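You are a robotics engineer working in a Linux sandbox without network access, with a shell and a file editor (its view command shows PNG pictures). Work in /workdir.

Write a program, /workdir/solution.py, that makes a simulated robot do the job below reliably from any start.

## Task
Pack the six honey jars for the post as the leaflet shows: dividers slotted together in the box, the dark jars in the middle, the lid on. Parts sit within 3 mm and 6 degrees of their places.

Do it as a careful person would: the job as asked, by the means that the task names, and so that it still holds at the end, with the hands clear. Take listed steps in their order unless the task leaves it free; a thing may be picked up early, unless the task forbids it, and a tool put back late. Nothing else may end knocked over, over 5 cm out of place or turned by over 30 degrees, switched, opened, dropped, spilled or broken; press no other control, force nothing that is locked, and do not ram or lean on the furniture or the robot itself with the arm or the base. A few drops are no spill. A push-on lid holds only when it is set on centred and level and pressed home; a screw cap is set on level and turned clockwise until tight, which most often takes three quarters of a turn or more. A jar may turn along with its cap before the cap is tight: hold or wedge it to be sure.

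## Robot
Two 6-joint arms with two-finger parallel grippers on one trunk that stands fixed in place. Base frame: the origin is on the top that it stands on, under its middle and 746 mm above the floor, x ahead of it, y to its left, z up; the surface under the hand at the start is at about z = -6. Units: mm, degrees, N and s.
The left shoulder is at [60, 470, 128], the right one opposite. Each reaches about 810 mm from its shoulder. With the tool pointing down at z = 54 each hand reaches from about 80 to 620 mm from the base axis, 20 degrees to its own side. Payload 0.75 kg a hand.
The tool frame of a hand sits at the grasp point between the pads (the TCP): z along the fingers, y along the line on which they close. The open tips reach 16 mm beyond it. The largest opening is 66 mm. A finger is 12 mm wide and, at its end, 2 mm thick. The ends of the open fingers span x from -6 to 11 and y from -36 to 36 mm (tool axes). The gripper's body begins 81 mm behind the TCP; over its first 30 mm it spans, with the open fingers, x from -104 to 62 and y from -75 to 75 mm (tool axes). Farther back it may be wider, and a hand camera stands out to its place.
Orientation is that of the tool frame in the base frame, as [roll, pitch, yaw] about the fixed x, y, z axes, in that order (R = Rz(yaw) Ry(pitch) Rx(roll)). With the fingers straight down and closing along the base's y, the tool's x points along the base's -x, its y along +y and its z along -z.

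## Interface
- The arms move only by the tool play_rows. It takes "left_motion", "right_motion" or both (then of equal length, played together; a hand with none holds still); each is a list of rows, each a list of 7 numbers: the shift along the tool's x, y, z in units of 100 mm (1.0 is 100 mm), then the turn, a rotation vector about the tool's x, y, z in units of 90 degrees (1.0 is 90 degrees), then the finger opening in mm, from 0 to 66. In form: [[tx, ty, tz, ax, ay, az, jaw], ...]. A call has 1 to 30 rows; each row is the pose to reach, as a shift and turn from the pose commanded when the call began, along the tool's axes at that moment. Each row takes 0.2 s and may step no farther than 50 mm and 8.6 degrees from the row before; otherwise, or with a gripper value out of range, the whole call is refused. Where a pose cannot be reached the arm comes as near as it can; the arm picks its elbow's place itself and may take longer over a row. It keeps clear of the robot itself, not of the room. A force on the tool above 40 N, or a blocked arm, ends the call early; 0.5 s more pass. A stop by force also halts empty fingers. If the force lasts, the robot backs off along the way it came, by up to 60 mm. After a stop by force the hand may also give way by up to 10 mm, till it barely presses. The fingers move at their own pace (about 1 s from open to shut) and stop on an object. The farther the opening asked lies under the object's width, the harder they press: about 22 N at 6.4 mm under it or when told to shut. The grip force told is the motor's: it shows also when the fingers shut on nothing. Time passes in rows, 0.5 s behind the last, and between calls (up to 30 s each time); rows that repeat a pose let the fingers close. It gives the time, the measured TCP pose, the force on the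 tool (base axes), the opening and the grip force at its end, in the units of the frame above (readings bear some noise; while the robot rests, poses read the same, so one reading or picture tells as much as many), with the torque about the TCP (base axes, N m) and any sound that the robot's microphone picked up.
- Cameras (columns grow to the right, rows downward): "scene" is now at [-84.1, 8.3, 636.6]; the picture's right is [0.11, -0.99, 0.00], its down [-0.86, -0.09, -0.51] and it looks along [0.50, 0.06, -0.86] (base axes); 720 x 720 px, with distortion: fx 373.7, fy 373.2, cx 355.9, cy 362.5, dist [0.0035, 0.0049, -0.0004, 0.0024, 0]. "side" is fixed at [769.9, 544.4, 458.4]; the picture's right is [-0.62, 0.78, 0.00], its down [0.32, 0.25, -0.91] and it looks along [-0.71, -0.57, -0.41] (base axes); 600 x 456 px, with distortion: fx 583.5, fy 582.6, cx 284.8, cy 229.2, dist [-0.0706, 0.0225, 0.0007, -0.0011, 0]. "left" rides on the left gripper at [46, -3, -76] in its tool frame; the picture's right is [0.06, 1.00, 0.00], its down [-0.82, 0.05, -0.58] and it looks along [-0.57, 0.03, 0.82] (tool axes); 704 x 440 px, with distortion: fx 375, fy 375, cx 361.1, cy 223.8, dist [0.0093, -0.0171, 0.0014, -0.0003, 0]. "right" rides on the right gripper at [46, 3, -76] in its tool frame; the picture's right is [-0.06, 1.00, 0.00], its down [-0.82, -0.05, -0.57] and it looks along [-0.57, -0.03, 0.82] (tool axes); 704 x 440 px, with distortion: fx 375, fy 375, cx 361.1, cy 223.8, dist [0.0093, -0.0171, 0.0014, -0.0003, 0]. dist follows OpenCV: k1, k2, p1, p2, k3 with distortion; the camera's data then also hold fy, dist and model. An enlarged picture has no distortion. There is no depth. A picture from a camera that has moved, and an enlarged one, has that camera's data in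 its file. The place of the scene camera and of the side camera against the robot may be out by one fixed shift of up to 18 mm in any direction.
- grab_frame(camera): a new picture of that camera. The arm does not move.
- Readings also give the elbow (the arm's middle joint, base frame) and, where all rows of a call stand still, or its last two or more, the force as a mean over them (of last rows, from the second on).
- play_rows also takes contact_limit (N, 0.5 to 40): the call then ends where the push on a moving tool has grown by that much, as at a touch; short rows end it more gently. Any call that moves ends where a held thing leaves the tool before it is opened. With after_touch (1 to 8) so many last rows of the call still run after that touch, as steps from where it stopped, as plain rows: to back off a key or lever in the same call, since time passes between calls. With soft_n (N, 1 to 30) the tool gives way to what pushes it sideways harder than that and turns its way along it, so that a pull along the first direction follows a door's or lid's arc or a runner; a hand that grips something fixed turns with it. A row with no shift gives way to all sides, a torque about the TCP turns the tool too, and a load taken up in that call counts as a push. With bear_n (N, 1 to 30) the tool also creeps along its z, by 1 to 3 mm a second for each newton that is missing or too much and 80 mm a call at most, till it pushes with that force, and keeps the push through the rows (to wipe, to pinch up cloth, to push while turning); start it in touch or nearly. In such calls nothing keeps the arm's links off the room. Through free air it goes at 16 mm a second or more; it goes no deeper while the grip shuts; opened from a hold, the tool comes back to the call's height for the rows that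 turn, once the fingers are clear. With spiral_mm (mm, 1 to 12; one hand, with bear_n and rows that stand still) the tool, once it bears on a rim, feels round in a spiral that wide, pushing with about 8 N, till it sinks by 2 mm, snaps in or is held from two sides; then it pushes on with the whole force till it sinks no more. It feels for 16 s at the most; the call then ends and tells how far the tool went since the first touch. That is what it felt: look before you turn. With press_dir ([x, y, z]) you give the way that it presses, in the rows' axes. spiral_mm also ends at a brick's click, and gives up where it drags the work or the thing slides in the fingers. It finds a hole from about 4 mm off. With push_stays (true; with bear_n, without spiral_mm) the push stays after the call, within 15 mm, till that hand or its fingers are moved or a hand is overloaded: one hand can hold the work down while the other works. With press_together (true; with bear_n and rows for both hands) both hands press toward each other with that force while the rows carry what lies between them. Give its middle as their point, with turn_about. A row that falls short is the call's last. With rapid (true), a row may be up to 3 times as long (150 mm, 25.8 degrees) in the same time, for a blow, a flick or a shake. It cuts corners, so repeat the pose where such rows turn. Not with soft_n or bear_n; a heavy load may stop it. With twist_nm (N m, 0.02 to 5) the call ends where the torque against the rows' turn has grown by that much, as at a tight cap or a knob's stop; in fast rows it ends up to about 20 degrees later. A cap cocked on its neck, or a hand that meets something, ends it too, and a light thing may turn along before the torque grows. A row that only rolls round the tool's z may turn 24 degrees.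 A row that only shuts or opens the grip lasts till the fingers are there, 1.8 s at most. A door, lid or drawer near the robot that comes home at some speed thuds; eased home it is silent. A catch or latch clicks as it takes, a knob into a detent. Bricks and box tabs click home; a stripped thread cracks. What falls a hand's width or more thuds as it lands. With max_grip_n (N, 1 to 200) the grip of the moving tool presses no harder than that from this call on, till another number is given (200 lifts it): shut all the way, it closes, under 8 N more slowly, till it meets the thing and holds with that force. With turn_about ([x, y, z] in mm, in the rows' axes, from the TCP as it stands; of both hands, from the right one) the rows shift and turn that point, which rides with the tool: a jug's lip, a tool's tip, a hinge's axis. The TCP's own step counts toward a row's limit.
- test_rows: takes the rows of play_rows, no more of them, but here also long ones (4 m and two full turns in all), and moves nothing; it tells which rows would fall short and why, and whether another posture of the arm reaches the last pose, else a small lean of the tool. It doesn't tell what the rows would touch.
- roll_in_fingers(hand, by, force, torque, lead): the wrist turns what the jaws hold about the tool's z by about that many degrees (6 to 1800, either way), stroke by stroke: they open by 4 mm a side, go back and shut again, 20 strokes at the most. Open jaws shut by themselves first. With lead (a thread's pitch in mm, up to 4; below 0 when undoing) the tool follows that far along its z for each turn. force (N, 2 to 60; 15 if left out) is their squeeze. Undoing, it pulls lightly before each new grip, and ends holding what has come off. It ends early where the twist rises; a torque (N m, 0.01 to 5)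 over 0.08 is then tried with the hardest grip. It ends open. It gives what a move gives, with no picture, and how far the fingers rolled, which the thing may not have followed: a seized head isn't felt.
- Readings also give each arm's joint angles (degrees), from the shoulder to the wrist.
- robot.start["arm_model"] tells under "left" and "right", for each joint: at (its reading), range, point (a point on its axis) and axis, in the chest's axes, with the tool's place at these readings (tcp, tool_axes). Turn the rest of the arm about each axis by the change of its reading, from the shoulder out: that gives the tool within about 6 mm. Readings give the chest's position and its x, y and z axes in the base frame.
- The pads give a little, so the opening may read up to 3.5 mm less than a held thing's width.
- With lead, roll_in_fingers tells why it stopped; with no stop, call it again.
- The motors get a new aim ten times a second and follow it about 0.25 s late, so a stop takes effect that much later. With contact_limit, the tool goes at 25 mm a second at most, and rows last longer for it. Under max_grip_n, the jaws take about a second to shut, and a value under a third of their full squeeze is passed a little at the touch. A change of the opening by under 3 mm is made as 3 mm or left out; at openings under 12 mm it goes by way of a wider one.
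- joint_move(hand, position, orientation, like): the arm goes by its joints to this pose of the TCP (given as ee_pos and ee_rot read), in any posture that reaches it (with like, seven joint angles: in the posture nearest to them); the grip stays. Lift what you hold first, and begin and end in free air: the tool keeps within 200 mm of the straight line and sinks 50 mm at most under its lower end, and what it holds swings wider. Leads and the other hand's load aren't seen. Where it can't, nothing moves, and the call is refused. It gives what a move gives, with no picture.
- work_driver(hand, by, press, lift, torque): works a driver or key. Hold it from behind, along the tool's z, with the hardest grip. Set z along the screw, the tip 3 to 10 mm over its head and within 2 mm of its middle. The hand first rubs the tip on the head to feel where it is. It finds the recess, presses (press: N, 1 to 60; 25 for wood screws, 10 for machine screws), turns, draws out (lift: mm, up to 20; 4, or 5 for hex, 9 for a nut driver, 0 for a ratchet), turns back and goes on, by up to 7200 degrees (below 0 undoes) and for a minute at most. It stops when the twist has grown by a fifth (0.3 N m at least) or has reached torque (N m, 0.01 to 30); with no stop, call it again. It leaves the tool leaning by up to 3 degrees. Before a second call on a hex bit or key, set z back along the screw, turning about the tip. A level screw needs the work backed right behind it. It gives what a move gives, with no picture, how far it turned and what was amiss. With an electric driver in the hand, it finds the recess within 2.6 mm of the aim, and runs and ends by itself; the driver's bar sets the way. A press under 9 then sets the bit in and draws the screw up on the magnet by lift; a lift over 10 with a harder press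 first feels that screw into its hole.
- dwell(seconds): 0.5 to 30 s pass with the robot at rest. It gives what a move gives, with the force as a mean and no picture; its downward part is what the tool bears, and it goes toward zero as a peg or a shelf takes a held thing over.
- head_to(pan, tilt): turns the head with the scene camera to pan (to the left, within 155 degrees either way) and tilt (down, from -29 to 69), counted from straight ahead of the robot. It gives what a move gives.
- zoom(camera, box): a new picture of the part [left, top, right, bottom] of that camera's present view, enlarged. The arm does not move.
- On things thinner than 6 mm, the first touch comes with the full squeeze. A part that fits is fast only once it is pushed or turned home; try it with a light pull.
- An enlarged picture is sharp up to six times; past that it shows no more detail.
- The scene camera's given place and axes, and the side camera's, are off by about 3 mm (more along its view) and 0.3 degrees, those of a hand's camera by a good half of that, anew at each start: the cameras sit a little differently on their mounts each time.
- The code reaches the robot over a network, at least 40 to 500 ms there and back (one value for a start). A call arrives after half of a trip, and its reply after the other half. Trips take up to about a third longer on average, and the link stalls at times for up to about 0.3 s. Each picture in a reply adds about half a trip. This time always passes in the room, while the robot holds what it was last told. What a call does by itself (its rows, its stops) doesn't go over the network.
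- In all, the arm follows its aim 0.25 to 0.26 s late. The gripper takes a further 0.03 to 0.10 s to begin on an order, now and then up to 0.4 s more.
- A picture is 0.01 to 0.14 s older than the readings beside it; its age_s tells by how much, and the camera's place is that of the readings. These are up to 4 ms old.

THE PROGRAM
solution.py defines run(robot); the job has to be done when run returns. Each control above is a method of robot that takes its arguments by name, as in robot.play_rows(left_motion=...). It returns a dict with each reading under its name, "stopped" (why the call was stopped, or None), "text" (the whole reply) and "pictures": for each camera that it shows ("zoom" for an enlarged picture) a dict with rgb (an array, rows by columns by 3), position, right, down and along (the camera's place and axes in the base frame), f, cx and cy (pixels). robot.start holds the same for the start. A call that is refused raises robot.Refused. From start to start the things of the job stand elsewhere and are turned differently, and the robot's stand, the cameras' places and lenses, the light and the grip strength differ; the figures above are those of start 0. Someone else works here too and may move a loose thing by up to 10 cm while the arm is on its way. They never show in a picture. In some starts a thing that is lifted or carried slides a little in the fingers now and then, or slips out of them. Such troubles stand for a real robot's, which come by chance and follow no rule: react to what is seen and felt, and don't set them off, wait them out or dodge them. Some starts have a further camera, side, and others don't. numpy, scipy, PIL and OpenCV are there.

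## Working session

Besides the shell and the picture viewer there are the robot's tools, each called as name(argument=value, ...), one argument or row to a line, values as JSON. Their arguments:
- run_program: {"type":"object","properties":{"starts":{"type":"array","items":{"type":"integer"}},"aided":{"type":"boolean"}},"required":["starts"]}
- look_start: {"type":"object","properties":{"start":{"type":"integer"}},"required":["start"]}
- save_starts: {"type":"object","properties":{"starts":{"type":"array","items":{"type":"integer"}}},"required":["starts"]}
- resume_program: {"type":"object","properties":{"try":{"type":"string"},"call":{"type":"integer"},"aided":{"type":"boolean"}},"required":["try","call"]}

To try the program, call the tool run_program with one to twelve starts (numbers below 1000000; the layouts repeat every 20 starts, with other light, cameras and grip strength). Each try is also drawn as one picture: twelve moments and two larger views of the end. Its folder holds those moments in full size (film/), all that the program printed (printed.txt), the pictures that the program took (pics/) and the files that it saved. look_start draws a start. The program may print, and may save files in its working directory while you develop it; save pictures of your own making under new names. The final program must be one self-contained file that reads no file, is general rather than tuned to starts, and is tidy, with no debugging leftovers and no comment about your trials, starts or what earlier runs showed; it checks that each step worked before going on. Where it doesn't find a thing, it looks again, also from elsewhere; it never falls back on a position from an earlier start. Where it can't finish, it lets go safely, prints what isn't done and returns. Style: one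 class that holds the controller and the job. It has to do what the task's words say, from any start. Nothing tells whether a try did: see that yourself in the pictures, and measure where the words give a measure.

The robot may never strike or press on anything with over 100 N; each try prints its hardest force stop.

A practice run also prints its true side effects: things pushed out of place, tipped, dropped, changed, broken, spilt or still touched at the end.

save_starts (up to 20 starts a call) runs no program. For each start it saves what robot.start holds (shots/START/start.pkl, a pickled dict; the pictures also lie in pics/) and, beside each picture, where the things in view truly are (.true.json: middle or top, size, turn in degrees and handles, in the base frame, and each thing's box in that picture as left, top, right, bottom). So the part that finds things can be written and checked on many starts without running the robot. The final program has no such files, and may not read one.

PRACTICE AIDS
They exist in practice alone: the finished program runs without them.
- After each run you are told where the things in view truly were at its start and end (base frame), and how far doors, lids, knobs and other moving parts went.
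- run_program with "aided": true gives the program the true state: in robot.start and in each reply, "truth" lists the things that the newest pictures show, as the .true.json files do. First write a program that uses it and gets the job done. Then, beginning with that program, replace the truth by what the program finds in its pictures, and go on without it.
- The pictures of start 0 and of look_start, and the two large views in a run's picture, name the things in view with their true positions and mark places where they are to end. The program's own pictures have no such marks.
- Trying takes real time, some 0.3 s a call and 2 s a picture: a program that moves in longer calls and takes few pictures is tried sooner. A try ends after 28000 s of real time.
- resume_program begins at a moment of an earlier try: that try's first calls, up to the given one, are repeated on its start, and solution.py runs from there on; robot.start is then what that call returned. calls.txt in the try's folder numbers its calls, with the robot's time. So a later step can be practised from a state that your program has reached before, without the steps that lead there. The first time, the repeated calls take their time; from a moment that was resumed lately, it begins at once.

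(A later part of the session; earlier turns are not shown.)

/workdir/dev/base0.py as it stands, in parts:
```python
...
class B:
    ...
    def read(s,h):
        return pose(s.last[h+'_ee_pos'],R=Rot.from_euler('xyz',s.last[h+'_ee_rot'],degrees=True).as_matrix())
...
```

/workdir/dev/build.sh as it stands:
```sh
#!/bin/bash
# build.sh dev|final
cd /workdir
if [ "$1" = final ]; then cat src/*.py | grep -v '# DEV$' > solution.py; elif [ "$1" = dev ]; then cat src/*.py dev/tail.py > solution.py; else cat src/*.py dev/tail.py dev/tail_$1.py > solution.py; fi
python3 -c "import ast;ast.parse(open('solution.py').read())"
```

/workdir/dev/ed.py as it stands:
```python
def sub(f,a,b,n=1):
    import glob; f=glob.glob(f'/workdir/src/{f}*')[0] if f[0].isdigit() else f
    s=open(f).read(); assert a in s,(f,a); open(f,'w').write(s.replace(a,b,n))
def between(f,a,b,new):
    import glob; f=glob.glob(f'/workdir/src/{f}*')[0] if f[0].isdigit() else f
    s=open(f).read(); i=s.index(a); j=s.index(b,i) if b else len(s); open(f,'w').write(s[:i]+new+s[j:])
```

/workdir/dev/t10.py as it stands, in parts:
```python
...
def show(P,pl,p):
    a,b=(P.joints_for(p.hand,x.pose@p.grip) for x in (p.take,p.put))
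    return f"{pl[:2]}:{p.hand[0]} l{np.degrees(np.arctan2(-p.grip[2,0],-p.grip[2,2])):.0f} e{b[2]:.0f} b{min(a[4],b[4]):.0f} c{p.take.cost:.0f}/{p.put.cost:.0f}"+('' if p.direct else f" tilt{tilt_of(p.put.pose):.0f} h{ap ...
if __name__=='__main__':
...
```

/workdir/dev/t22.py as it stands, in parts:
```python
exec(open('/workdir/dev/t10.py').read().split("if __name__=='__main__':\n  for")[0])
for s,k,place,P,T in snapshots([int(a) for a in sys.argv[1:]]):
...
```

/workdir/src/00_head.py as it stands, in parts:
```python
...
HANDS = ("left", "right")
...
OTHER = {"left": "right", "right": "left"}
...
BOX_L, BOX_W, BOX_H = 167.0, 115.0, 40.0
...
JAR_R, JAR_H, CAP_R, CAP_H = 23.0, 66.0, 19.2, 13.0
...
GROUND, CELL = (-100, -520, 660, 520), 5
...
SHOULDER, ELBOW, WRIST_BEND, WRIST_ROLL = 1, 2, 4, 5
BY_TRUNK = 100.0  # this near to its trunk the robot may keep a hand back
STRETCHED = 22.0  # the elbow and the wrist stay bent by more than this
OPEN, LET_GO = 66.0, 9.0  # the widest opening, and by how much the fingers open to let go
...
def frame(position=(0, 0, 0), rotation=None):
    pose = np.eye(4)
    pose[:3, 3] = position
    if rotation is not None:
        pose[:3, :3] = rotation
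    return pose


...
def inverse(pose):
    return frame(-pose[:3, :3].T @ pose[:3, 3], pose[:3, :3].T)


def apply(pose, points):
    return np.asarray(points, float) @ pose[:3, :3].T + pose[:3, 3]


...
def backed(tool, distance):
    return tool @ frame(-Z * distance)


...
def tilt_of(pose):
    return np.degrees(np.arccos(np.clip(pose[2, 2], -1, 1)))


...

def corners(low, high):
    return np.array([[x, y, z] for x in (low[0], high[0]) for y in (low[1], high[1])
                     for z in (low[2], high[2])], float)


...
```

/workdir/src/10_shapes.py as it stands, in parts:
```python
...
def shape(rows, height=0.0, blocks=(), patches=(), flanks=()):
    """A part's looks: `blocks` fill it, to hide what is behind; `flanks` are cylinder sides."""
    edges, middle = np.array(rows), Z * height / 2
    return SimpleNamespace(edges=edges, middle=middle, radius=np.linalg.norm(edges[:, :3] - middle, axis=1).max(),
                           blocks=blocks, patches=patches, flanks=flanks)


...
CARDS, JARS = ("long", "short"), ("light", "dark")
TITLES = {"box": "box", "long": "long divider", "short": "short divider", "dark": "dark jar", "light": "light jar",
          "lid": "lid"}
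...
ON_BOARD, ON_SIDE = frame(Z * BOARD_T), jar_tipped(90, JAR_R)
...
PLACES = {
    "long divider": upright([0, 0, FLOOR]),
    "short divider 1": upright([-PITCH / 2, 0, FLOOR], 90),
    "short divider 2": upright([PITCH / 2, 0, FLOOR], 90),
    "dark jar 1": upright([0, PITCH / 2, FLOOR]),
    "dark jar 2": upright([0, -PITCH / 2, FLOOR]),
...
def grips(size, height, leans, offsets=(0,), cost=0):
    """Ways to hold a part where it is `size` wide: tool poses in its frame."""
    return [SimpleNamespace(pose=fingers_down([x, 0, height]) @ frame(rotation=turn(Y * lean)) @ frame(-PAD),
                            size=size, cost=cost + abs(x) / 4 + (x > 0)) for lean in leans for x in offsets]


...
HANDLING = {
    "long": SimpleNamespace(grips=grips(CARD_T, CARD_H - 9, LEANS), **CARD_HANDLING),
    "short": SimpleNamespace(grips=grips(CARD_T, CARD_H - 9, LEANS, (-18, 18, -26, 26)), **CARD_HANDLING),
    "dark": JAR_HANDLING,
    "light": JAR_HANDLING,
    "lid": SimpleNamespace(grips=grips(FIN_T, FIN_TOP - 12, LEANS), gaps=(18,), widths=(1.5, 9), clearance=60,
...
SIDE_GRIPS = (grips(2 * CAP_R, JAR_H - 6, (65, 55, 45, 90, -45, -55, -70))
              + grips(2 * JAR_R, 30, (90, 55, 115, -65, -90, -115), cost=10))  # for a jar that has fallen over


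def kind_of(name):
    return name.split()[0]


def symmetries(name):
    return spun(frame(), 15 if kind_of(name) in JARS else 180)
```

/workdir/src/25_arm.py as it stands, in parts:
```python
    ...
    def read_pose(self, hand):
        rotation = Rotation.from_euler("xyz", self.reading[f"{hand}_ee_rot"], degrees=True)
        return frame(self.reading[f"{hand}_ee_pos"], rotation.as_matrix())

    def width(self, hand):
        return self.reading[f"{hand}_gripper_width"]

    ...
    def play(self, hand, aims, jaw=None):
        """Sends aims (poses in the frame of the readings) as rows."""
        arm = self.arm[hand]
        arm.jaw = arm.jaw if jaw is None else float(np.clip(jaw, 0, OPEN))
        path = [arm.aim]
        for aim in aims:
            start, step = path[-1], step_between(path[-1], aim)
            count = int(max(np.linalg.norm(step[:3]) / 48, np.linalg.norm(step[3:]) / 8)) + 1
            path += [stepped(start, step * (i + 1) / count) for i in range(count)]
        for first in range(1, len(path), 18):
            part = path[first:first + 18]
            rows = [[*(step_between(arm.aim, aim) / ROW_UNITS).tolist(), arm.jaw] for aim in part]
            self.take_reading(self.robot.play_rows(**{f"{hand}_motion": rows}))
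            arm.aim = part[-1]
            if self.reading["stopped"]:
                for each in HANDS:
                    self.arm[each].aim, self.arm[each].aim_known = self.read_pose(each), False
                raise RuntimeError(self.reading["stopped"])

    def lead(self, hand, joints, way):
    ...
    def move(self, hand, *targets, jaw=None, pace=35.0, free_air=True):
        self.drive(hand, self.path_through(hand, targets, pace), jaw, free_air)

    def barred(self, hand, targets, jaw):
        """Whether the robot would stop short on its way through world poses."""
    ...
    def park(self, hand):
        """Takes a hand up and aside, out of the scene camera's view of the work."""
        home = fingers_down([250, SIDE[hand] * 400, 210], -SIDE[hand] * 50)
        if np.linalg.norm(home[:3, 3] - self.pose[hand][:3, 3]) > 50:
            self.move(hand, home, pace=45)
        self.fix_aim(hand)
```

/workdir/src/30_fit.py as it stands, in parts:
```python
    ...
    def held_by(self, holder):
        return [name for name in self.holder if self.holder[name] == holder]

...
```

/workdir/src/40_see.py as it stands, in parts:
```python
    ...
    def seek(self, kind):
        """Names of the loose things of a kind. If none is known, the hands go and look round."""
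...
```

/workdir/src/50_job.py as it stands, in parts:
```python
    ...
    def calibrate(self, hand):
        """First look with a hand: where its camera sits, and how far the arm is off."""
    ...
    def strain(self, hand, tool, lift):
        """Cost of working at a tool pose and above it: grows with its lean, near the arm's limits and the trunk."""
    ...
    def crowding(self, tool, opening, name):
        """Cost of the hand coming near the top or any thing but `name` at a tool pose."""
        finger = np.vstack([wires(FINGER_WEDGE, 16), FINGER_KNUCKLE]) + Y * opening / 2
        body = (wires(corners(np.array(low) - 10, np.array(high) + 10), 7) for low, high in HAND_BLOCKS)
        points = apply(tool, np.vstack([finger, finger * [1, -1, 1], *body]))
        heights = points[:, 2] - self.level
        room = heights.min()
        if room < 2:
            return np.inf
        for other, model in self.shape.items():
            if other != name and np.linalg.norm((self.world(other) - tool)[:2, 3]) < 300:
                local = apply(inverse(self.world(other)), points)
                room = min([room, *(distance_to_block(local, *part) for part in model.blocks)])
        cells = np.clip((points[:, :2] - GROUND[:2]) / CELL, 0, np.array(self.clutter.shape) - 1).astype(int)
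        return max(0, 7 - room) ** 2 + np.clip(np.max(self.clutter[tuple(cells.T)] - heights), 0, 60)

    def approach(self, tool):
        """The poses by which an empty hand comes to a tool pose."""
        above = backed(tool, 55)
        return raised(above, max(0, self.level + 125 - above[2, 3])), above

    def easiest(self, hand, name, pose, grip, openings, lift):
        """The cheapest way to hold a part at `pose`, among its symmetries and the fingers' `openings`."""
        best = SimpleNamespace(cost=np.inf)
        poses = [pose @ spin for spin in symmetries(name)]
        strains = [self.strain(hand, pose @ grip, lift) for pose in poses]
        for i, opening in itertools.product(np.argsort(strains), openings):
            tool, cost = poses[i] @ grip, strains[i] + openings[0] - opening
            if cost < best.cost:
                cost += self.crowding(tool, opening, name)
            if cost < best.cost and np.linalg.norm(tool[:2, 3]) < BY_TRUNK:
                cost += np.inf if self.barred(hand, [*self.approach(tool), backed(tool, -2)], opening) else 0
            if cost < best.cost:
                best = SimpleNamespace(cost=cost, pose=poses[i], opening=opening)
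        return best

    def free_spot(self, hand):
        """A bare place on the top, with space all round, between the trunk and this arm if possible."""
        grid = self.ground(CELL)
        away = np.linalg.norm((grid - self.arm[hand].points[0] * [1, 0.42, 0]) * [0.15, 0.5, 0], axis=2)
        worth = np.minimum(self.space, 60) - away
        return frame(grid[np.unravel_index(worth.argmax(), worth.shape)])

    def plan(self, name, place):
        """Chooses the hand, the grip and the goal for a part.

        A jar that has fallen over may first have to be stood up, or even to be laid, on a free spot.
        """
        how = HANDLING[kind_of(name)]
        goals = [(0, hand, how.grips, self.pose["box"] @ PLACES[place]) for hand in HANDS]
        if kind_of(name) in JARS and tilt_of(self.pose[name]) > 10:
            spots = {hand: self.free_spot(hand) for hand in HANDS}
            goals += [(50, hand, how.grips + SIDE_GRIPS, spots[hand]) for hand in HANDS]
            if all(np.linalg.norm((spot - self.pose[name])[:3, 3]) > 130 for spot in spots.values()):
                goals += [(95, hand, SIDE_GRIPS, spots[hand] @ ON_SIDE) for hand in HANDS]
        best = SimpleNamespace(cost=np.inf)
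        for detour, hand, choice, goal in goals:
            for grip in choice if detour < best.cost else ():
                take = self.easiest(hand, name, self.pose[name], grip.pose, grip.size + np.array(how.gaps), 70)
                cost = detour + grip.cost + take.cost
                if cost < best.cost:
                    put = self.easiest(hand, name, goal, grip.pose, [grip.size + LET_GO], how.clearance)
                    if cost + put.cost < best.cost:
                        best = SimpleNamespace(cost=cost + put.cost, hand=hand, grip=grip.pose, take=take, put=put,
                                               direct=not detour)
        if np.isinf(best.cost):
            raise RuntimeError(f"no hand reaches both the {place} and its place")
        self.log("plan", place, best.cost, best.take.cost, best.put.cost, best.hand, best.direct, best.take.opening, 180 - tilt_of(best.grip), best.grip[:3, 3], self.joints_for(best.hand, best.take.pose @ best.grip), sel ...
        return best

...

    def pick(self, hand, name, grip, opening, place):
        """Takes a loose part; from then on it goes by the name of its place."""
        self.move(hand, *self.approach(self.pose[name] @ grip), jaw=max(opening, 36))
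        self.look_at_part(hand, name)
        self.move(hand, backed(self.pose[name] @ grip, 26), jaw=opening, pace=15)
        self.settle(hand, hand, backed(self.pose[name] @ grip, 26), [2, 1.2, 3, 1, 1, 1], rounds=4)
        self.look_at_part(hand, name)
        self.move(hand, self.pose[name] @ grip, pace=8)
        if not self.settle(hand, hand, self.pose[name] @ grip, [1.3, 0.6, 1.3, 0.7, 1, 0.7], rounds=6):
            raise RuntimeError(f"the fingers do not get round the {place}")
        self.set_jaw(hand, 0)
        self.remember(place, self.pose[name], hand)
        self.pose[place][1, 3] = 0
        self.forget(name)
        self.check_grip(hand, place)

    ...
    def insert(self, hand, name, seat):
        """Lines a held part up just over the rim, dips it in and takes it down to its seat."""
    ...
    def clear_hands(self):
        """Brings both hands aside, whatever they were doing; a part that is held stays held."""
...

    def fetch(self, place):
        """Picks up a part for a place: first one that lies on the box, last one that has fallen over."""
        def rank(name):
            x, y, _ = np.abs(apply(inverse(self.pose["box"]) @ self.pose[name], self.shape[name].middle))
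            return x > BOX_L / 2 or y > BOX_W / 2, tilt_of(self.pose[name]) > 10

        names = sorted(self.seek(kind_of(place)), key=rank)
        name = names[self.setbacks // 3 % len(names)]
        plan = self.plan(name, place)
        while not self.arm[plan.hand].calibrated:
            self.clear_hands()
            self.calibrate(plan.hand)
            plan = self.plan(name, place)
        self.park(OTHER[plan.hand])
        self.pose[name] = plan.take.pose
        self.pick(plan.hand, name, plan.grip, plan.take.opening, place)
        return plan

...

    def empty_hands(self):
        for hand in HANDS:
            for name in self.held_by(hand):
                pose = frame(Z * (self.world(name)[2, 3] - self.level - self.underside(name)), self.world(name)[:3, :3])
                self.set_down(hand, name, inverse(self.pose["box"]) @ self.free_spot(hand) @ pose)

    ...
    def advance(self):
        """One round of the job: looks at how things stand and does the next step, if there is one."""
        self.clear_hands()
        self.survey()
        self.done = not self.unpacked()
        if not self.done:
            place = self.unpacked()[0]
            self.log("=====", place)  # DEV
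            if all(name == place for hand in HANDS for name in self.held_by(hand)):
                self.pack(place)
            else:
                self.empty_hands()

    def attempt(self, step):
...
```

resume_program(
  try="024_start261",
  call=339,
)

```text
start 261: the program ran to its end; ended at 958 s after 1694 calls; force stops 0; side effects: none; picture: runs/026_start261/film.png
truly, at the start (base frame, mm): honey gift box middle [264.0, -32.0, 14.0], turned 144.0 degrees; long card divider middle [270.0, 198.0, 20.0], turned -91.0 degrees; short card divider middle [170.0, 199.0, 20.0], turned -91.0 degrees; short card divider middle [220.0, 199.0, 20.0], turned -91.0 degrees; green box lid middle [358.0, 197.0, 41.0], turned -91.0 degrees; light honey jar middle [272.0, -209.0, 35.0], turned 96.0 degrees; light honey jar middle [212.0, -305.0, 35.0], turned -149.0 degrees; light honey jar middle [353.0, -201.0, 35.0], turned 96.0 degrees; light honey jar middle [280.0, -291.0, 35.0], turned 96.0 degrees; dark honey jar middle [194.0, -193.0, 35.0], turned 130.0 degrees; dark honey jar middle [372.0, -308.0, 35.0], turned -93.0 degrees; honey pack leaflet middle [549.0, -6.0, 127.0], turned -93.0 degrees; jar board middle [276.0, -250.0, -2.0], turned -84.0 degrees; divider board middle [275.0, 198.0, 4.0], turned -91.0 degrees; small orange t-shirt middle [499.0, -470.0, 26.0], its own corners (two of the hem, then the upper outer ends) [[578.0, -468.0, -5.0], [506.0, -474.0, -5.0], [454.0, -370.0, -5.0], [551.0, -549.0, -5.0]], the middle of its top edge [416.0, -444.0, -1.0], 20% lying open
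truly, at the end (base frame, mm): honey gift box middle [265.0, -32.0, 14.0], turned 144.0 degrees; long card divider middle [266.0, -31.0, 16.0], turned -36.0 degrees; short card divider middle [244.0, -15.0, 16.0], turned -126.0 degrees; short card divider middle [287.0, -47.0, 16.0], turned -126.0 degrees; green box lid middle [356.0, 198.0, 41.0], turned -91.0 degrees; light honey jar middle [71.0, -14.0, 17.0], turned -32.0 degrees; light honey jar middle [292.0, -84.0, 31.0], turned -107.0 degrees; light honey jar middle [238.0, 20.0, 31.0], turned 150.0 degrees; light honey jar middle [209.0, -21.0, 31.0], turned 151.0 degrees; dark honey jar middle [280.0, -11.0, 31.0], turned 139.0 degrees; dark honey jar middle [251.0, -53.0, 31.0], turned -54.0 degrees; jar board middle [276.0, -250.0, -2.0], turned -84.0 degrees; divider board middle [273.0, 199.0, 4.0], turned -91.0 degrees; small orange t-shirt middle [499.0, -470.0, 26.0], its own corners (two of the hem, then the upper outer ends) [[578.0, -468.0, -5.0], [506.0, -474.0, -5.0], [454.0, -370.0, -5.0], [551.0, -549.0, -5.0]], the middle of its top edge [416.0, -444.0, -1.0], 20% lying open
Setback: no hand reaches both the light jar 4 and its place
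Setback: no hand reaches both the light jar 4 and its place
Setback: no hand reaches both the light jar 4 and its place
Setback: no hand reaches both the light jar 4 and its place
Setback: no hand reaches both the light jar 4 and its place
Setback: no hand reaches both the light jar 4 and its place
Setback: no hand reaches both the light jar 4 and its place
Not done: light jar 4, lid on top
real 593 cpu 73
```

```bash
cd /workdir; grep " test " runs/026_start261/log.txt | head -190 | sed -E 's/^\[[0-9]+\] //' | cut -c1-150 | awk 'NR%5==0'; grep -c " test " runs/026_start261/log.txt;  grep " test " runs/026_start261/log.txt | grep -c every
```

```text
test ['left_motion'] 12 left hand would fall short: row 10, 11, 12 (row 10: the arm would meet the robot's body; short by 15.0 mm and 0.0 degrees; no 
test ['left_motion'] 10 left hand would fall short: row 5, 6, 7, 8, 9, 10 (row 5: the arm would meet the robot's body; short by 86.0 mm and 12.0 degre
test ['left_motion'] 12 left hand would fall short: row 10, 11, 12 (row 10: the arm would meet the robot's body; short by 3.0 mm and 0.0 degrees; no c
test ['left_motion'] 12 every row is in reach
test ['left_motion'] 10 left hand would fall short: row 5, 6, 7, 8, 9, 10 (row 5: the arm would meet the robot's body; short by 46.0 mm and 7.0 degree
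test ['left_motion'] 10 left hand would fall short: row 9, 10 (row 9: the arm would meet the robot's body; short by 7.0 mm and 0.0 degrees; no clear p
test ['left_motion'] 10 left hand would fall short: row 8, 9, 10 (row 8: the arm would meet the robot's body; short by 3.0 mm and 0.0 degrees; no clea
test ['right_motion'] 10 right hand would fall short: row 5, 6, 7, 8, 9, 10 (row 5: the arm would meet the robot's body; short by 17.0 mm and 2.0 degr
test ['right_motion'] 10 right hand would fall short: row 6, 7, 8, 9, 10 (row 6: the arm would meet the robot's body; short by 35.0 mm and 0.0 degrees
test ['right_motion'] 10 right hand would fall short: row 6, 7, 8, 9, 10 (row 6: the arm would meet the robot's body; short by 36.0 mm and 0.0 degrees
test ['right_motion'] 10 right hand would fall short: row 5, 6, 7, 8, 9, 10 (row 5: the arm would meet the robot's body; short by 5.0 mm and 0.0 degre
test ['right_motion'] 10 right hand would fall short: row 5, 6, 7, 8, 9, 10 (row 5: the arm would meet the robot's body; short by 71.0 mm and 263.0 de
test ['right_motion'] 10 right hand would fall short: row 5, 6, 7, 8, 9, 10 (row 5: the arm would meet the robot's body; short by 74.0 mm and 272.0 de
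test ['right_motion'] 10 right hand would fall short: row 5, 6, 7, 8, 9, 10 (row 5: joint 6 at its end (1 is at the shoulder); short by 8.0 mm and 28.
test ['right_motion'] 10 right hand would fall short: row 8, 9, 10 (row 8: the arm would meet the robot's body; short by 17.0 mm and 0.0 degrees; no c
test ['right_motion'] 10 right hand would fall short: row 5, 6, 7, 8, 9, 10 (row 5: the arm would meet the robot's body; short by 34.0 mm and 6.0 degr
test ['right_motion'] 10 right hand would fall short: row 8, 9, 10 (row 8: the arm would meet the robot's body; short by 20.0 mm and 0.0 degrees; no c
test ['right_motion'] 10 right hand would fall short: row 5, 6, 7, 8, 9, 10 (row 5: the arm would meet the robot's body; short by 78.0 mm and 280.0 de
test ['right_motion'] 11 right hand would fall short: row 6, 7, 8, 9, 10, 11 (row 6: joint 6 at its end (1 is at the shoulder); short by 6.0 mm and 23
test ['right_motion'] 11 right hand would fall short: row 6, 7, 8, 9, 10, 11 (row 6: joint 6 at its end (1 is at the shoulder); short by 6.0 mm and 24
test ['left_motion'] 13 left hand would fall short: row 7, 8, 9, 10, 11, 12, 13 (row 7: the arm would meet the robot's body; short by 5.0 mm and 1.0 d
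test ['left_motion'] 13 left hand would fall short: row 8, 9, 10, 11, 12, 13 (row 8: the arm would meet the robot's body; short by 5.0 mm and 1.0 degr
test ['left_motion'] 10 left hand would fall short: row 5, 6, 7, 8, 9, 10 (row 5: the arm would meet the robot's body; short by 96.0 mm and 15.0 degre
test ['left_motion'] 12 left hand would fall short: row 10, 11, 12 (row 10: the arm would meet the robot's body; short by 14.0 mm and 0.0 degrees; no 
test ['left_motion'] 12 left hand would fall short: row 10, 11, 12 (row 10: the arm would meet the robot's body; short by 5.0 mm and 0.0 degrees; no c
test ['left_motion'] 10 left hand would fall short: row 5, 6, 7, 8, 9, 10 (row 5: the arm would meet the robot's body; short by 67.0 mm and 10.0 degre
test ['left_motion'] 10 left hand would fall short: row 7, 8, 9, 10 (row 7: the arm would meet the robot's body; short by 6.0 mm and 0.0 degrees; no c
test ['right_motion'] 10 right hand would fall short: row 6, 7, 8, 9, 10 (row 6: the arm would meet the robot's body; short by 20.0 mm and 0.0 degrees
test ['right_motion'] 10 right hand would fall short: row 7, 8, 9, 10 (row 7: the arm would meet the robot's body; short by 34.0 mm and 0.0 degrees; n
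test ['right_motion'] 10 right hand would fall short: row 7, 8, 9, 10 (row 7: the arm would meet the robot's body; short by 27.0 mm and 0.0 degrees; n
test ['right_motion'] 10 right hand would fall short: row 7, 8, 9, 10 (row 7: the arm would meet the robot's body; short by 11.0 mm and 0.0 degrees; n
test ['right_motion'] 10 right hand would fall short: row 5, 6, 7, 8, 9, 10 (row 5: the arm would meet the robot's body; short by 47.0 mm and 3.0 degr
test ['right_motion'] 10 right hand would fall short: row 5, 6, 7, 8, 9, 10 (row 5: joint 6 at its end (1 is at the shoulder); short by 14.0 mm and 50
test ['right_motion'] 10 right hand would fall short: row 5, 6, 7, 8, 9, 10 (row 5: joint 6 at its end (1 is at the shoulder); short by 12.0 mm and 44
test ['right_motion'] 10 right hand would fall short: row 7, 8, 9, 10 (row 7: the arm would meet the robot's body; short by 27.0 mm and 0.0 degrees; n
test ['right_motion'] 10 right hand would fall short: row 5, 6, 7, 8, 9, 10 (row 5: the arm would meet the robot's body; short by 16.0 mm and 1.0 degr
test ['right_motion'] 10 right hand would fall short: row 5, 6, 7, 8, 9, 10 (row 5: the arm would meet the robot's body; short by 5.0 mm and 1.0 degre
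test ['right_motion'] 10 right hand would fall short: row 8, 9, 10 (row 8: the arm would meet the robot's body; short by 14.0 mm and 0.0 degrees; no c
1646
8
```

View /workdir/runs/024_start261/pics/486_right.png

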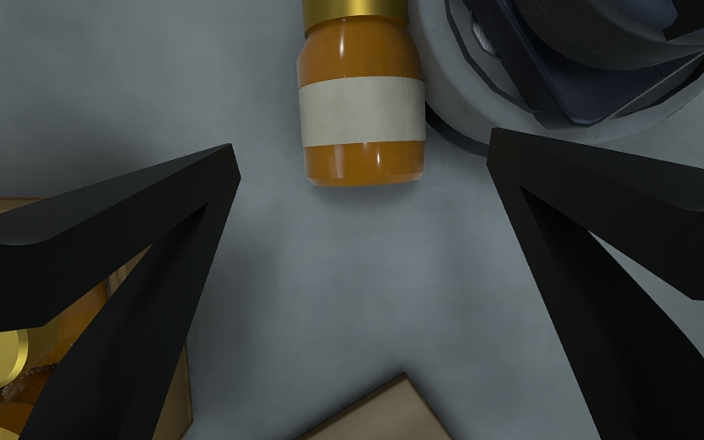

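```bash
cd /workdir; cat src/40_see.py
```

```text
    # ------------------------------------------------------------ pictures

    def view_of(self, picture, hand=None, near=False):
        """A picture with its camera model and the robot masked. Unless it is taken from too `near` to show
        much of the top, its colours are counted against the top's."""
        axes = np.transpose([picture["right"], picture["down"], picture["along"]])
        mount = frame(picture["position"], Rotation.from_matrix(axes).as_matrix())
        if hand:
            if self.arm[hand].mount is None:
                self.arm[hand].mount = inverse(self.read_pose(hand)) @ mount
            mount = self.arm[hand].mount
        image = np.asarray(picture["rgb"], np.float32)
        view = SimpleNamespace(hand=hand, mount=mount, centre=np.array([picture["cx"], picture["cy"]]),
                               focal=np.array([picture["f"], picture.get("fy", picture["f"])]),
                               dist=np.array(picture.get("dist", np.zeros(5)), float), traits=None)
        if hand or "scene" not in self.white:
            smooth = cv2.blur(image, (5, 5))
            if hand:
                colours = smooth[::6, ::6].reshape(-1, 3)
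            else:
                top = np.mgrid[-100:380:8, -320:320:8, 0:1].reshape(3, 1, -1).T
                colours = cv2.remap(smooth, self.project(view, top).astype(np.float32), None, cv2.INTER_NEAREST)[:, 0]
            bright = max(np.percentile(colours.mean(1), 85), 20)
            self.white[hand or "scene"] = np.full(3, bright) if near else commonest(colours, 0.6 * bright)
        view.image = (image / self.white[hand or "scene"]).astype(np.float32)
        view.clear = ~(self.finger_mask(view) if hand else self.arm_mask(view))
        return view

    def cover(self, view, hulls):
        mask = np.zeros(view.image.shape[:2], np.uint8)
        for points in hulls:
            pixels = np.clip(self.project(view, points), -9000, 9000).astype(np.int32)
            cv2.fillConvexPoly(mask, cv2.convexHull(pixels), 1)
        return mask

    def finger_hulls(self, hand):
        return [apply(self.pose[hand], (part + Y * self.width(hand) / 2) * [1, side, 1])
                for part in (FINGER_WEDGE, FINGER_KNUCKLE) for side in (1, -1)]

    def finger_mask(self, view):
        mask = self.cover(view, self.finger_hulls(view.hand))
        smooth = cv2.blur(view.image, (5, 5))
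        black = (smooth.max(2) < 0.4) & (np.ptp(smooth, axis=2) < 0.06)
        mask |= cv2.dilate(mask, np.ones((15, 15))) & black
        return cv2.dilate(mask, np.ones((7, 7))) > 0

    def arm_mask(self, view):
        hulls, cube = [], corners([-36] * 3, [36] * 3)
        for hand, arm in self.arm.items():
            tool, _, points = self.forward(hand, arm.joints + arm.error[:6])
            points = points + self.pose[hand][:3, 3] - tool[:3, 3]
            hulls += [np.vstack([cube + points[a], cube + points[b]]) for a, b in ((1, 2), (2, 4))]
            hulls += [apply(self.pose[hand], corners(*part)) for part in HAND_BLOCKS] + self.finger_hulls(hand)
        return cv2.dilate(self.cover(view, hulls), np.ones((9, 9))) > 0

    def hand_view(self, hand, near=True):
        return self.view_of(self.robot.grab_frame(camera=hand)["pictures"][hand], hand, near)

    def take_overview(self):
        self.overview = self.view_of(self.robot.grab_frame(camera="scene")["pictures"]["scene"])
        self.closer = []

    def close_view(self, middle, radius):
        """An enlarged scene picture of a ball."""
        points = middle + compass(8) * radius
        pixels = self.project(self.overview, points)
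        size = np.array(self.overview.clear.shape[::-1])
        half = int(np.clip(np.ptp(pixels, axis=0).max() / 2, size.min() / 12, size.min() / 2))
        u, v = np.clip((pixels.min(0) + pixels.max(0)) / 2, half, size - half).astype(int).tolist()
        reply = self.robot.zoom(camera="scene", box=[u - half, v - half, u + half, v + half])
        return self.view_of(reply["pictures"]["zoom"])

    def view_round(self, middle, radius):
        """An enlarged view of a ball; one taken since the last overview serves again if it holds it."""
        for view in self.closer:
            pixels = self.project(view, middle + compass(8) * (radius + 8))
            if np.all((pixels > 0) & (pixels < view.clear.shape[::-1])) and np.ptp(pixels[:, 0]) > len(view.clear) / 4:
                return view
        self.closer.append(self.close_view(middle, max(radius + 15, 130)))
        return self.closer[-1]

    def box_view(self):
        return self.view_round(apply(self.pose["box"], Z * BOX_H), SHAPES["lid"].radius)

    # ------------------------------------------------------------ finding things

    def traits(self, view, points):
        """Log brightness, log R/B and log G/R at a grid of points; like no colour where they don't show."""
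        if view.traits is None:
            logs = np.log(cv2.GaussianBlur(view.image, (0, 0), 0.4 + view.focal[0] / 1200) + 0.04)
            view.traits = np.dstack([logs.mean(2), logs[..., 0] - logs[..., 2], logs[..., 1] - logs[..., 0]])
            view.traits[~view.clear] = (0, 0, 3)
        pixels = self.project(view, points).astype(np.float32)
        return cv2.remap(view.traits, pixels, None, cv2.INTER_LINEAR, borderValue=(0, 0, 3))

    def likeness(self, view, kind, poses, patches=None):
        """How well the picture's colours agree (0 to 1) with a part at each of `poses`.

        What is seen edge-on or lies behind a known jar counts as undecided.
        """
        poses, eye = np.reshape(poses, (-1, 4, 4)), self.camera_pose(view)[:3, 3]
        rotations, origins = poses[:, :3, :3].transpose(0, 2, 1), poses[:, None, :3, 3]
        jars = [apply(self.world(name), Z * 42) - eye for name in self.shape if kind_of(name) in JARS]
        jars, samples, lights = np.reshape(jars, (-1, 3)), [], []
        for spot in SHAPES[kind].patches[:patches]:
            points, normals = origins + spot.points @ rotations, spot.normals @ rotations
            traits = self.traits(view, points) - (1 - np.maximum(normals[..., 2:], 0)) * SHADE
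            far = dot(points - eye, points - eye)[..., None]
            hidden = (far > dot(jars, jars)) & (dot(jars, jars) - ((points - eye) @ jars.T) ** 2 / far < 28 ** 2)
            facing = np.maximum(dot(normals, unit(eye - origins)), 0) ** 2
            weights = facing * ~hidden.any(2) / (facing.sum(1, keepdims=True) + 0.15)
            samples.append((spot, traits, weights))
            if spot.present:
                lights.append(dot(traits[..., 0] - COLOURS[spot.colour][0][0], weights))
        light = np.clip(np.mean(lights, 0), -0.4, 0.3)[:, None, None] * X
        score = np.ones(len(poses))
        for spot, traits, weights in samples:
            share = 0.55 + dot(resemblance(traits - light, spot.colour) - 0.55, weights)
            score *= share if spot.present else 1 - share
        return score

    def candidates(self, view, kind, resting):
        """The likeliest poses, by colour, of a part that rests in a given way."""
        model, step = SHAPES[kind], 4 if kind in JARS else 7
        grid, spot = self.ground(step), model.patches[0]
        near = resemblance(self.traits(view, grid + apply(resting.poses[0], model.middle)), spot.colour) > 0.3
        grid = grid[depth_in(~near) * step < model.radius]
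        if not len(grid):
            return []
        shifts = np.zeros((len(grid), 4, 4))
        shifts[:, :3, 3] = grid
        scores = np.hstack([[self.likeness(view, kind, pose + part) for pose in resting.poses]
                            for part in np.array_split(shifts, len(grid) // 2000 + 1)])
        found = []
        while len(found) < 8 and scores.max() > 0.08:
            i, j = np.unravel_index(scores.argmax(), scores.shape)
            self.log("candidate", kind, grid[j], i, scores[i, j])  # DEV
            found.append(resting.poses[i] + shifts[j])
            scores[:, np.linalg.norm(grid - grid[j], axis=1) < 30] = 0
        return found

    def ground(self, step):
        """A grid of points on the top, as far as the hands reach."""
        x, y = np.mgrid[GROUND[0]:GROUND[2]:step, GROUND[1]:GROUND[3]:step]
        return np.dstack([x, y, np.full(x.shape, self.level)])

    def confirm(self, view, name, guesses, doubt, least, passes=1, samples=12):
        """Fits a part from each of `guesses` and keeps it in mind if its edges are really there."""
        best = (least, None)
        for guess in guesses:
            self.remember(name, guess)
            for _ in range(passes):
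                share, count = self.fit([(view, [name])], {name: doubt})[view.hand or "scene", name]
                if share < 0.3:
                    break
            if share > best[0] and count >= samples:
                best = (share, self.pose[name])
            if best[0] > 0.88:
                break
        self.forget(name)
        if best[1] is not None:
            self.remember(name, best[1])
        return best[1] is not None

    def along_sight(self, view, pose, doubt, depth):
        """Adds to the uncertainty of a pose so much along the line on which a view sees it."""
        along = np.r_[depth * unit((self.camera_pose(view) - pose)[:3, 3]) @ pose[:3, :3], 0, 0, 0]
        return np.linalg.cholesky(doubt @ doubt.T + np.outer(along, along))

    def home_in(self, view, kind, guess, resting):
        """Takes a closer look at a guess. Where the part may lean, poses round it are tried too."""
        if not self.lacking(kind) or (kind in JARS and self.taken(kind, guess)):
            return
        name, model = self.new_name(kind), SHAPES[kind]
        middle, doubt, guesses = apply(guess, model.middle), about(model.middle, resting.doubt), [guess]
        if not view.hand:
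            view = self.view_round(middle, model.radius)
        if not resting.steady:
            back = unit(self.camera_pose(view)[:3, 3] - middle)
            poses = np.array([frame(back * self.random.uniform(-15, 75)) @ stepped(guess, doubt @ step)
                              for step in self.random.normal(size=(600, 6))])
            guesses += list(poses[np.argsort(-self.likeness(view, kind, poses))[:8]])
            doubt = self.along_sight(view, guess, 0.6 * doubt, 15)
        if self.confirm(view, name, guesses, doubt, resting.least, passes=2 if resting.steady else 3, samples=36):
            if self.likeness(view, kind, self.pose[name], 1)[0] < 0.25:
                self.forget(name)

    def loose(self, kind):
        return [name for name in self.held_by(None) if name.startswith(f"{kind} loose")]

    def new_name(self, kind):
        return f"{kind} loose {len(self.loose(kind))}"

    def lacking(self, kind):
        """Whether fewer loose things of a kind are known than there must be."""
        empty = [place for place in PLACES if kind_of(place) == kind and place not in self.pose]
        return len(self.loose(kind)) < (len(empty) if kind in HANDLING else 1)

    def taken(self, kind, pose):
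        """Whether a known part fills the middle of one at this pose."""
        middle = apply(pose, SHAPES[kind].middle)[None]
        return any(distance_to_block(apply(inverse(self.world(name)), middle), *part) < 6
                   for name, model in self.shape.items() if kind_of(name) in HANDLING for part in model.blocks)

    def search(self, view, kind):
        """Locates the loose things of a kind, and of its family; the likelier ways to rest come first."""
        if kind in CARDS:
            return self.search_rack(view)
        for resting, kind in itertools.product(RESTS[kind], JARS if kind in JARS else [kind]):
            for guess in self.candidates(view, kind, resting) if self.lacking(kind) else ():
                self.home_in(view, kind, guess, resting)

    def search_rack(self, view):
        """Locates the dividers that stand in the holders on their board."""
        if any(map(self.lacking, CARDS)):
            self.search(view, "board")
        for board in map(self.world, self.loose("board")):
            near = view if view.hand else self.view_round(board[:3, 3], SHAPES["board"].radius)
            board = board @ upright([0, 0, BOARD_T], 0 if board[0, 1] > 0 else 180)
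            for slot, kind in enumerate(("long", "short", "short")):
                guess = board @ frame(Y * (-5 - RACK_PITCH * slot))
                if self.lacking(kind) and not self.taken(kind, guess):
                    self.confirm(near, self.new_name(kind), [guess], [6, 1, 0.5, 1, 0.1, 0.5], 0.6)

    def seek(self, kind):
        """Names of the loose things of a kind. If none is known, the hands go and look round."""
        for hand, (ahead, aside, inward) in itertools.product(HANDS, LOOKOUTS):
            if self.loose(kind):
                break
            self.clear_hands()
            if kind != "box":
                self.calibrate(hand)
            lookout = fingers_down([ahead, SIDE[hand] * aside, 200], -SIDE[hand] * inward)
            self.move(hand, lookout @ frame(rotation=turn(Y * -15)))
            self.search(self.hand_view(hand, near=False), kind)
            self.take_overview()
            self.search(self.overview, kind)
        self.clear_hands()
        if not self.loose(kind):
            raise RuntimeError(f"no {TITLES[kind]} is to be seen")
        return self.loose(kind)

    def box_covered(self):
        lids = [name for name in self.shape if kind_of(name) == "lid"]
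        return any(np.linalg.norm((self.world(lid) - self.pose["box"])[:2, 3]) < 130 for lid in lids)

    def find_box(self):
        """Locates the box where it was last, or else anywhere; its ends keep their meaning."""
        last = self.pose.get("box")
        if last is not None:
            share, _ = self.fit([(self.box_view(), ["box"])], {"box": [4, 4, 0.1, 0.02, 0.02, 3]})["scene", "box"]
            if share > 0.75:
                return
            self.pose["box"] = last
            if self.box_covered():
                return
        self.search(self.overview, "box")
        found = self.pose[self.seek("box")[0]]
        self.forget(*self.loose("box"))
        doubt = [8, 8, 8, 0.3, 0.3, 3]
        if last is not None:
            turned = wrapped(yaw_of(found) - yaw_of(last), 180)
            found = last @ upright(step_between(last, found)[:3] * [1, 1, 0], turned)
            doubt = [8, 8, 0.1, 0.02, 0.02, 3]
        self.remember("box", found)
        self.closer = []
        self.fit([(self.box_view(), ["box"])], {"box": doubt})
        self.level = self.pose["box"][2, 3]

    def inspect(self, place):
        """Sees whether a place in the box is filled. A part that sits there wrongly counts as loose."""
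        view, pose = self.box_view(), self.pose["box"] @ PLACES[place]
        guesses = [pose] + ([self.world(place)] if place in self.pose else [])
        self.forget(place)
        for kind in JARS if kind_of(place) in JARS else [kind_of(place)]:
            name, how = self.new_name(kind), HANDLING[kind]
            doubt = [0.7, 0.4, 1.5, 0.7, 1, 0.3] if kind in CARDS else [1.5, 1.5, 2, 1, 1, kind == "lid"]
            likely = kind in CARDS or self.likeness(view, kind, pose, 1)[0] > 0.4
            if likely and self.confirm(view, name, guesses, doubt, 0.55):
                miss = step_between(pose, self.pose[name])
                self.log("in box", place, kind, miss, tilt_of(self.pose[name]))  # DEV
                if kind == kind_of(place) and abs(miss[2]) < how.seated and tilt_of(self.pose[name]) < 4:
                    self.forget(*(self.loose(kind) if kind == "lid" else [name]))
                    self.remember(place, pose, "box")
                    self.fit([(view, [place])], {place: how.play})
                return

    def map_ground(self):
        """Maps the space round each point of the top, and how high things that aren't known may rise."""
        grid = self.ground(CELL)
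        traits = self.traits(self.overview, grid)
        seen = self.in_sight(self.overview, grid.reshape(-1, 3)).reshape(grid.shape[:2])
        even = cv2.morphologyEx(traits[..., 0], cv2.MORPH_GRADIENT, np.ones((3, 3))) < 0.18
        bare = (resemblance(traits, "grey") > 0.3) & even & seen
        known = cv2.dilate(opened((resemblance(traits, "wood") > 0.1) | ~seen, 3), np.ones((7, 7)))
        regions = cv2.connectedComponents(opened(bare | known, 9))[1]
        main = np.bincount(regions[regions > 0], minlength=1).argmax()
        self.space, self.clutter = CELL * depth_in(bare), np.minimum(2 * CELL * depth_in(regions != main), 200)

    def concealed(self, place):
        """Whether a place is out of the scene camera's sight: a cell under the lid, a divider among jars."""
        if kind_of(place) in CARDS:
            return place in self.pose and any(kind_of(name) in JARS for name in self.held_by("box"))
        return kind_of(place) in JARS and self.box_covered()

    def survey(self):
        """With the hands aside, finds the box, what is packed in it and what is still loose."""
        self.take_overview()
        jars = [(kind, self.pose[name]) for kind in JARS for name in self.loose(kind)]
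        self.forget(*(name for name in self.held_by(None) if name != "box"))
        self.search(self.overview, "lid")
        self.find_box()
        for place in reversed(PLACES):
            if not self.concealed(place) and self.holder.get(place) not in HANDS:
                self.inspect(place)
        for kind, pose in jars:
            self.home_in(self.overview, kind, pose, JAR_RESTS[0])
        for kind in ("lid", "long", "light"):
            self.search(self.overview, kind)
        self.map_ground()
```

```bash
cd /workdir; python3 - <<'E'
exec(open('dev/ed.py').read())
sub('00','''BY_TRUNK = 100.0  # this near to its trunk the robot may keep a hand back
''','')
sub('25','''            if self.reading["stopped"]:
                for each in HANDS:
                    self.arm[each].aim, self.arm[each].aim_known = self.read_pose(each), False
                raise RuntimeError(self.reading["stopped"])
''','''            if self.reading["stopped"] or "hand out of reach" in self.reading["text"]:
                for each in HANDS:
                    self.arm[each].aim, self.arm[each].aim_known = self.read_pose(each), False
                raise RuntimeError(self.reading["stopped"] or f"the {hand} hand falls short")
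''')
sub('10','''# for a jar that has fallen over
''','''# for a jar that has fallen over
PUSHES = {85: grips(4, -20, (-90, -115, -130)), -85: grips(4, JAR_H + 20, (90, 65, 50))}  # by so much along its axis
''')
sub('50','''        cells = np.clip((points[:, :2] - GROUND[:2]) / CELL, 0, np.array(self.clutter.shape) - 1).astype(int)
        return max(0, 7 - room) ** 2 + np.clip(np.max(self.clutter[tuple(cells.T)] - heights), 0, 60)
''','''        return max(0, 7 - room) ** 2 + np.clip(np.max(on_map(self.clutter, points) - heights), 0, 60)
''')
sub('00','''def corners(low, high):''','''def on_map(values, points):
    """What a map of the work area holds under `points`."""
    cells = np.clip((points[:, :2] - GROUND[:2]) / CELL, 0, np.array(values.shape) - 1).astype(int)
    return values[tuple(cells.T)]


def corners(low, high):''')
between('50','    def easiest(','    def free_spot','''    def easiest(self, hand, name, pose, grip, openings, lift, wary=False):
        """The cheapest way to hold a part at `pose`, among its symmetries and the fingers' `openings`.

        If `wary`, the robot is also asked whether its own body is in the way.
        """
        best = SimpleNamespace(cost=np.inf)
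        poses = [pose @ spin for spin in symmetries(name)]
        strains = [self.strain(hand, pose @ grip, lift) for pose in poses]
        for i, opening in itertools.product(np.argsort(strains), openings):
            tool, cost = poses[i] @ grip, strains[i] + openings[0] - opening
            if cost < best.cost:
                cost += self.crowding(tool, opening, name)
            if cost < best.cost and wary:
                cost += 300 * self.barred(hand, [*self.approach(tool), backed(tool, -2)], opening)
            if cost < best.cost:
                best = SimpleNamespace(cost=cost, pose=poses[i], opening=opening)
        return best

''')
between('50','    def plan(','        self.log("plan"','''    def goals(self, name, place):
        """What may be done with a part, each with its cost, hand, choice of grips and the pose that it ends in.

        A jar that has fallen over may first have to be stood up or laid on a free spot, or pushed into the open.
        """
        pose, usual = self.pose[name], HANDLING[kind_of(name)].grips
        goals = [("insert", 0, hand, usual, self.pose["box"] @ PLACES[place]) for hand in HANDS]
        if kind_of(name) in JARS and tilt_of(pose) > 10:
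            spots = {hand: self.free_spot(hand) for hand in HANDS}
            goals += [("set down", 50, hand, usual + SIDE_GRIPS, spots[hand]) for hand in HANDS]
            if all(np.linalg.norm((spot - pose)[:3, 3]) > 130 for spot in spots.values()):
                goals += [("set down", 95, hand, SIDE_GRIPS, spots[hand] @ ON_SIDE) for hand in HANDS]
            for shift, choice in PUSHES.items():
                space = on_map(self.space, apply(pose, [Z * (JAR_H / 2 + 1.2 * shift)]))[0]
                goals += [("push", 230 - 2 * min(space, 30), hand, choice, pose @ frame(Z * shift)) for hand in HANDS]
        return goals

    def plan(self, name, place):
        """Chooses the hand, the grip and the goal for a part."""
        how, best = HANDLING[kind_of(name)], SimpleNamespace(cost=np.inf)
        for action, detour, hand, choice, goal in self.goals(name, place):
            for grip in choice if detour < best.cost else ():
                take = self.easiest(hand, name, self.pose[name], grip.pose, grip.size + np.array(how.gaps), 70,
                                    wary=self.setbacks > 0)
                cost = detour + grip.cost + take.cost
                if cost < best.cost:
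                    put = self.easiest(hand, name, goal, grip.pose, [grip.size + LET_GO], how.clearance)
                    if cost + put.cost < best.cost:
                        best = SimpleNamespace(cost=cost + put.cost, action=action, name=name, hand=hand,
                                               grip=grip.pose, take=take, put=put)
        if np.isinf(best.cost):
            raise RuntimeError(f"no hand reaches both the {place} and its place")
''')
sub('50','best.direct','best.action')
sub('50','''    def pick(self, hand, name, grip, opening, place):
        """Takes a loose part; from then on it goes by the name of its place."""
''','''    def reach(self, hand, name, grip, opening):
        """Brings the open fingers to a loose part."""
''')
sub('50','''            raise RuntimeError(f"the fingers do not get round the {place}")
''','''            raise RuntimeError(f"the fingers do not get to the {TITLES[kind_of(name)]}")

    def grasp(self, hand, name, place):
        """Shuts the fingers on a loose part; from then on it goes by the name of its place."""
''')
between('50','    def fetch(','    def empty_hands','''    def prepare(self, place):
        """Plans how to fill a place and readies the hands.

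        A part that lies on the box is used first, one that has fallen over last.
        """
        def rank(name):
            x, y, _ = np.abs(apply(inverse(self.pose["box"]) @ self.pose[name], self.shape[name].middle))
            return x > BOX_L / 2 or y > BOX_W / 2, tilt_of(self.pose[name]) > 10

        names = sorted(self.seek(kind_of(place)), key=rank)
        name = names[self.setbacks // 3 % len(names)]
        plan = self.plan(name, place)
        while not self.arm[plan.hand].calibrated:
            self.clear_hands()
            self.calibrate(plan.hand)
            plan = self.plan(name, place)
        self.park(OTHER[plan.hand])
        self.pose[name] = plan.take.pose
        return plan

    def pack(self, place):
        """Brings a loose part to its place, or a step nearer to it."""
        plan = self.prepare(place)
        self.reach(plan.hand, plan.name, plan.grip, plan.take.opening)
        if plan.action == "push":
            self.move(plan.hand, plan.put.pose @ plan.grip, pace=5, free_air=False)
        else:
            self.grasp(plan.hand, plan.name, place)
            bring = self.insert if plan.action == "insert" else self.set_down
            bring(plan.hand, place, inverse(self.pose["box"]) @ plan.put.pose)

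    def pack_held(self, hand, place):
        """Takes up anew the packing of a part that is still in a hand."""
        put = self.easiest(hand, place, self.pose["box"] @ PLACES[place], inverse(self.pose[place]),
                           [self.width(hand) + LET_GO], HANDLING[kind_of(place)].clearance)
        if np.isinf(put.cost):
            raise RuntimeError(f"the {hand} hand no longer reaches the box")
        self.insert(hand, place, inverse(self.pose["box"]) @ put.pose)

''')
sub('50','''            if all(name == place for hand in HANDS for name in self.held_by(hand)):
                self.pack(place)
            else:
                self.empty_hands()
''','''            if any(name != place for hand in HANDS for name in self.held_by(hand)):
                self.empty_hands()
            elif self.holder.get(place) in HANDS:
                self.pack_held(self.holder[place], place)
            else:
                self.pack(place)
''')
sub('dev/t10.py',"'' if p.direct else","'' if p.action=='insert' else")
E
grep -n "pick\|fetch\|direct" dev/tail*.py src/*.py; dev/build.sh dev; python3 dev/t10.py 6 7
```

```text
dev/tail.py:4:import pickle, traceback, time
dev/tail.py:48:    open('log.txt', 'w').write("\n".join(_LOG) + "\n"); pickle.dump(_FITS, open('fits.pkl', 'wb'))
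dev/tail_move.py:2:_pick, _insert = HoneyPacker.pick, HoneyPacker.insert
dev/tail_move.py:12:def _pick2(self, hand, name, grip, opening, place):
dev/tail_move.py:13:    _shove(self, name, place, 0.4); return _pick(self, hand, name, grip, opening, place)
dev/tail_move.py:16:HoneyPacker.pick, HoneyPacker.insert = _pick2, _insert2
dev/tail_test.py:21:    pickle.dump(out, open('tests.pkl', 'wb')); _print(len(out), time.time() - t0)
6 lo:l l-10 e82 b58 c19/2|sh:l l-10 e97 b58 c2/3|sh:l l-0 e84 b49 c1/3|da:r l-0 e63 b60 c0/0|da:r l-55 e104 b84 c47/10 tilt0 h60 o58 lean38 [  55. -195.   -9.] [ 43.  24. 107. -16.  84. 135.] [108.  27. 104. -22. 100. -20.]|li:r l-0 e80 b61 c0/0|li:r l-0 e86 b56 c0/0|li:r l10 e57 b51 c2/4|li:r l10 e63 b46 c2/2|li:l l-0 e88 b60 c1/0 5s
7 lo:l l-20 e72 b53 c24/15|sh:l l-30 e51 b73 c5/18|sh:l l-0 e57 b52 c0/5|da:r l-0 e85 b58 c0/0|da:r l-0 e77 b63 c0/0|li:r l-0 e69 b61 c0/0|li:r l-0 e59 b57 c0/1|li:r l-0 e98 b65 c0/0|li:r l-0 e90 b59 c0/0|li:l l20 e65 b50 c5/4 3s
```

resume_program(
  try="024_start261",
  call=339,
)

```text
start 261: the program ran to its end; ended at 1121 s after 1509 calls; force stops 0; side effects: none; picture: runs/027_start261/film.png
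truly, at the start (base frame, mm): honey gift box middle [264.0, -32.0, 14.0], turned 144.0 degrees; long card divider middle [270.0, 198.0, 20.0], turned -91.0 degrees; short card divider middle [170.0, 199.0, 20.0], turned -91.0 degrees; short card divider middle [220.0, 199.0, 20.0], turned -91.0 degrees; green box lid middle [358.0, 197.0, 41.0], turned -91.0 degrees; light honey jar middle [272.0, -209.0, 35.0], turned 96.0 degrees; light honey jar middle [212.0, -305.0, 35.0], turned -149.0 degrees; light honey jar middle [353.0, -201.0, 35.0], turned 96.0 degrees; light honey jar middle [280.0, -291.0, 35.0], turned 96.0 degrees; dark honey jar middle [194.0, -193.0, 35.0], turned 130.0 degrees; dark honey jar middle [372.0, -308.0, 35.0], turned -93.0 degrees; honey pack leaflet middle [549.0, -6.0, 127.0], turned -93.0 degrees; jar board middle [276.0, -250.0, -2.0], turned -84.0 degrees; divider board middle [275.0, 198.0, 4.0], turned -91.0 degrees; small orange t-shirt middle [499.0, -470.0, 26.0], its own corners (two of the hem, then the upper outer ends) [[578.0, -468.0, -5.0], [506.0, -474.0, -5.0], [454.0, -370.0, -5.0], [551.0, -549.0, -5.0]], the middle of its top edge [416.0, -444.0, -1.0], 20% lying open
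truly, at the end (base frame, mm): honey gift box middle [265.0, -32.0, 14.0], turned 144.0 degrees; long card divider middle [266.0, -31.0, 16.0], turned -36.0 degrees; short card divider middle [244.0, -15.0, 16.0], turned -126.0 degrees; short card divider middle [287.0, -47.0, 16.0], turned -126.0 degrees; green box lid middle [265.0, -33.0, 56.0], turned -36.0 degrees; light honey jar middle [323.0, -41.0, 31.0], turned 4.0 degrees; light honey jar middle [292.0, -84.0, 31.0], turned -107.0 degrees; light honey jar middle [238.0, 19.0, 31.0], turned 150.0 degrees; light honey jar middle [209.0, -21.0, 31.0], turned 151.0 degrees; dark honey jar middle [280.0, -11.0, 31.0], turned 139.0 degrees; dark honey jar middle [251.0, -53.0, 31.0], turned -54.0 degrees; jar board middle [276.0, -250.0, -2.0], turned -84.0 degrees; divider board middle [273.0, 199.0, 4.0], turned -91.0 degrees; small orange t-shirt middle [499.0, -470.0, 26.0], its own corners (two of the hem, then the upper outer ends) [[578.0, -468.0, -5.0], [506.0, -474.0, -5.0], [454.0, -370.0, -5.0], [551.0, -549.0, -5.0]], the middle of its top edge [416.0, -444.0, -1.0], 20% lying open
Setback: the right hand falls short
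Setback: the right hand falls short
Setback: the right hand falls short
Setback: the left hand falls short
Setback: the left hand falls short
The jars are packed and the lid is on.
real 735 cpu 85
```

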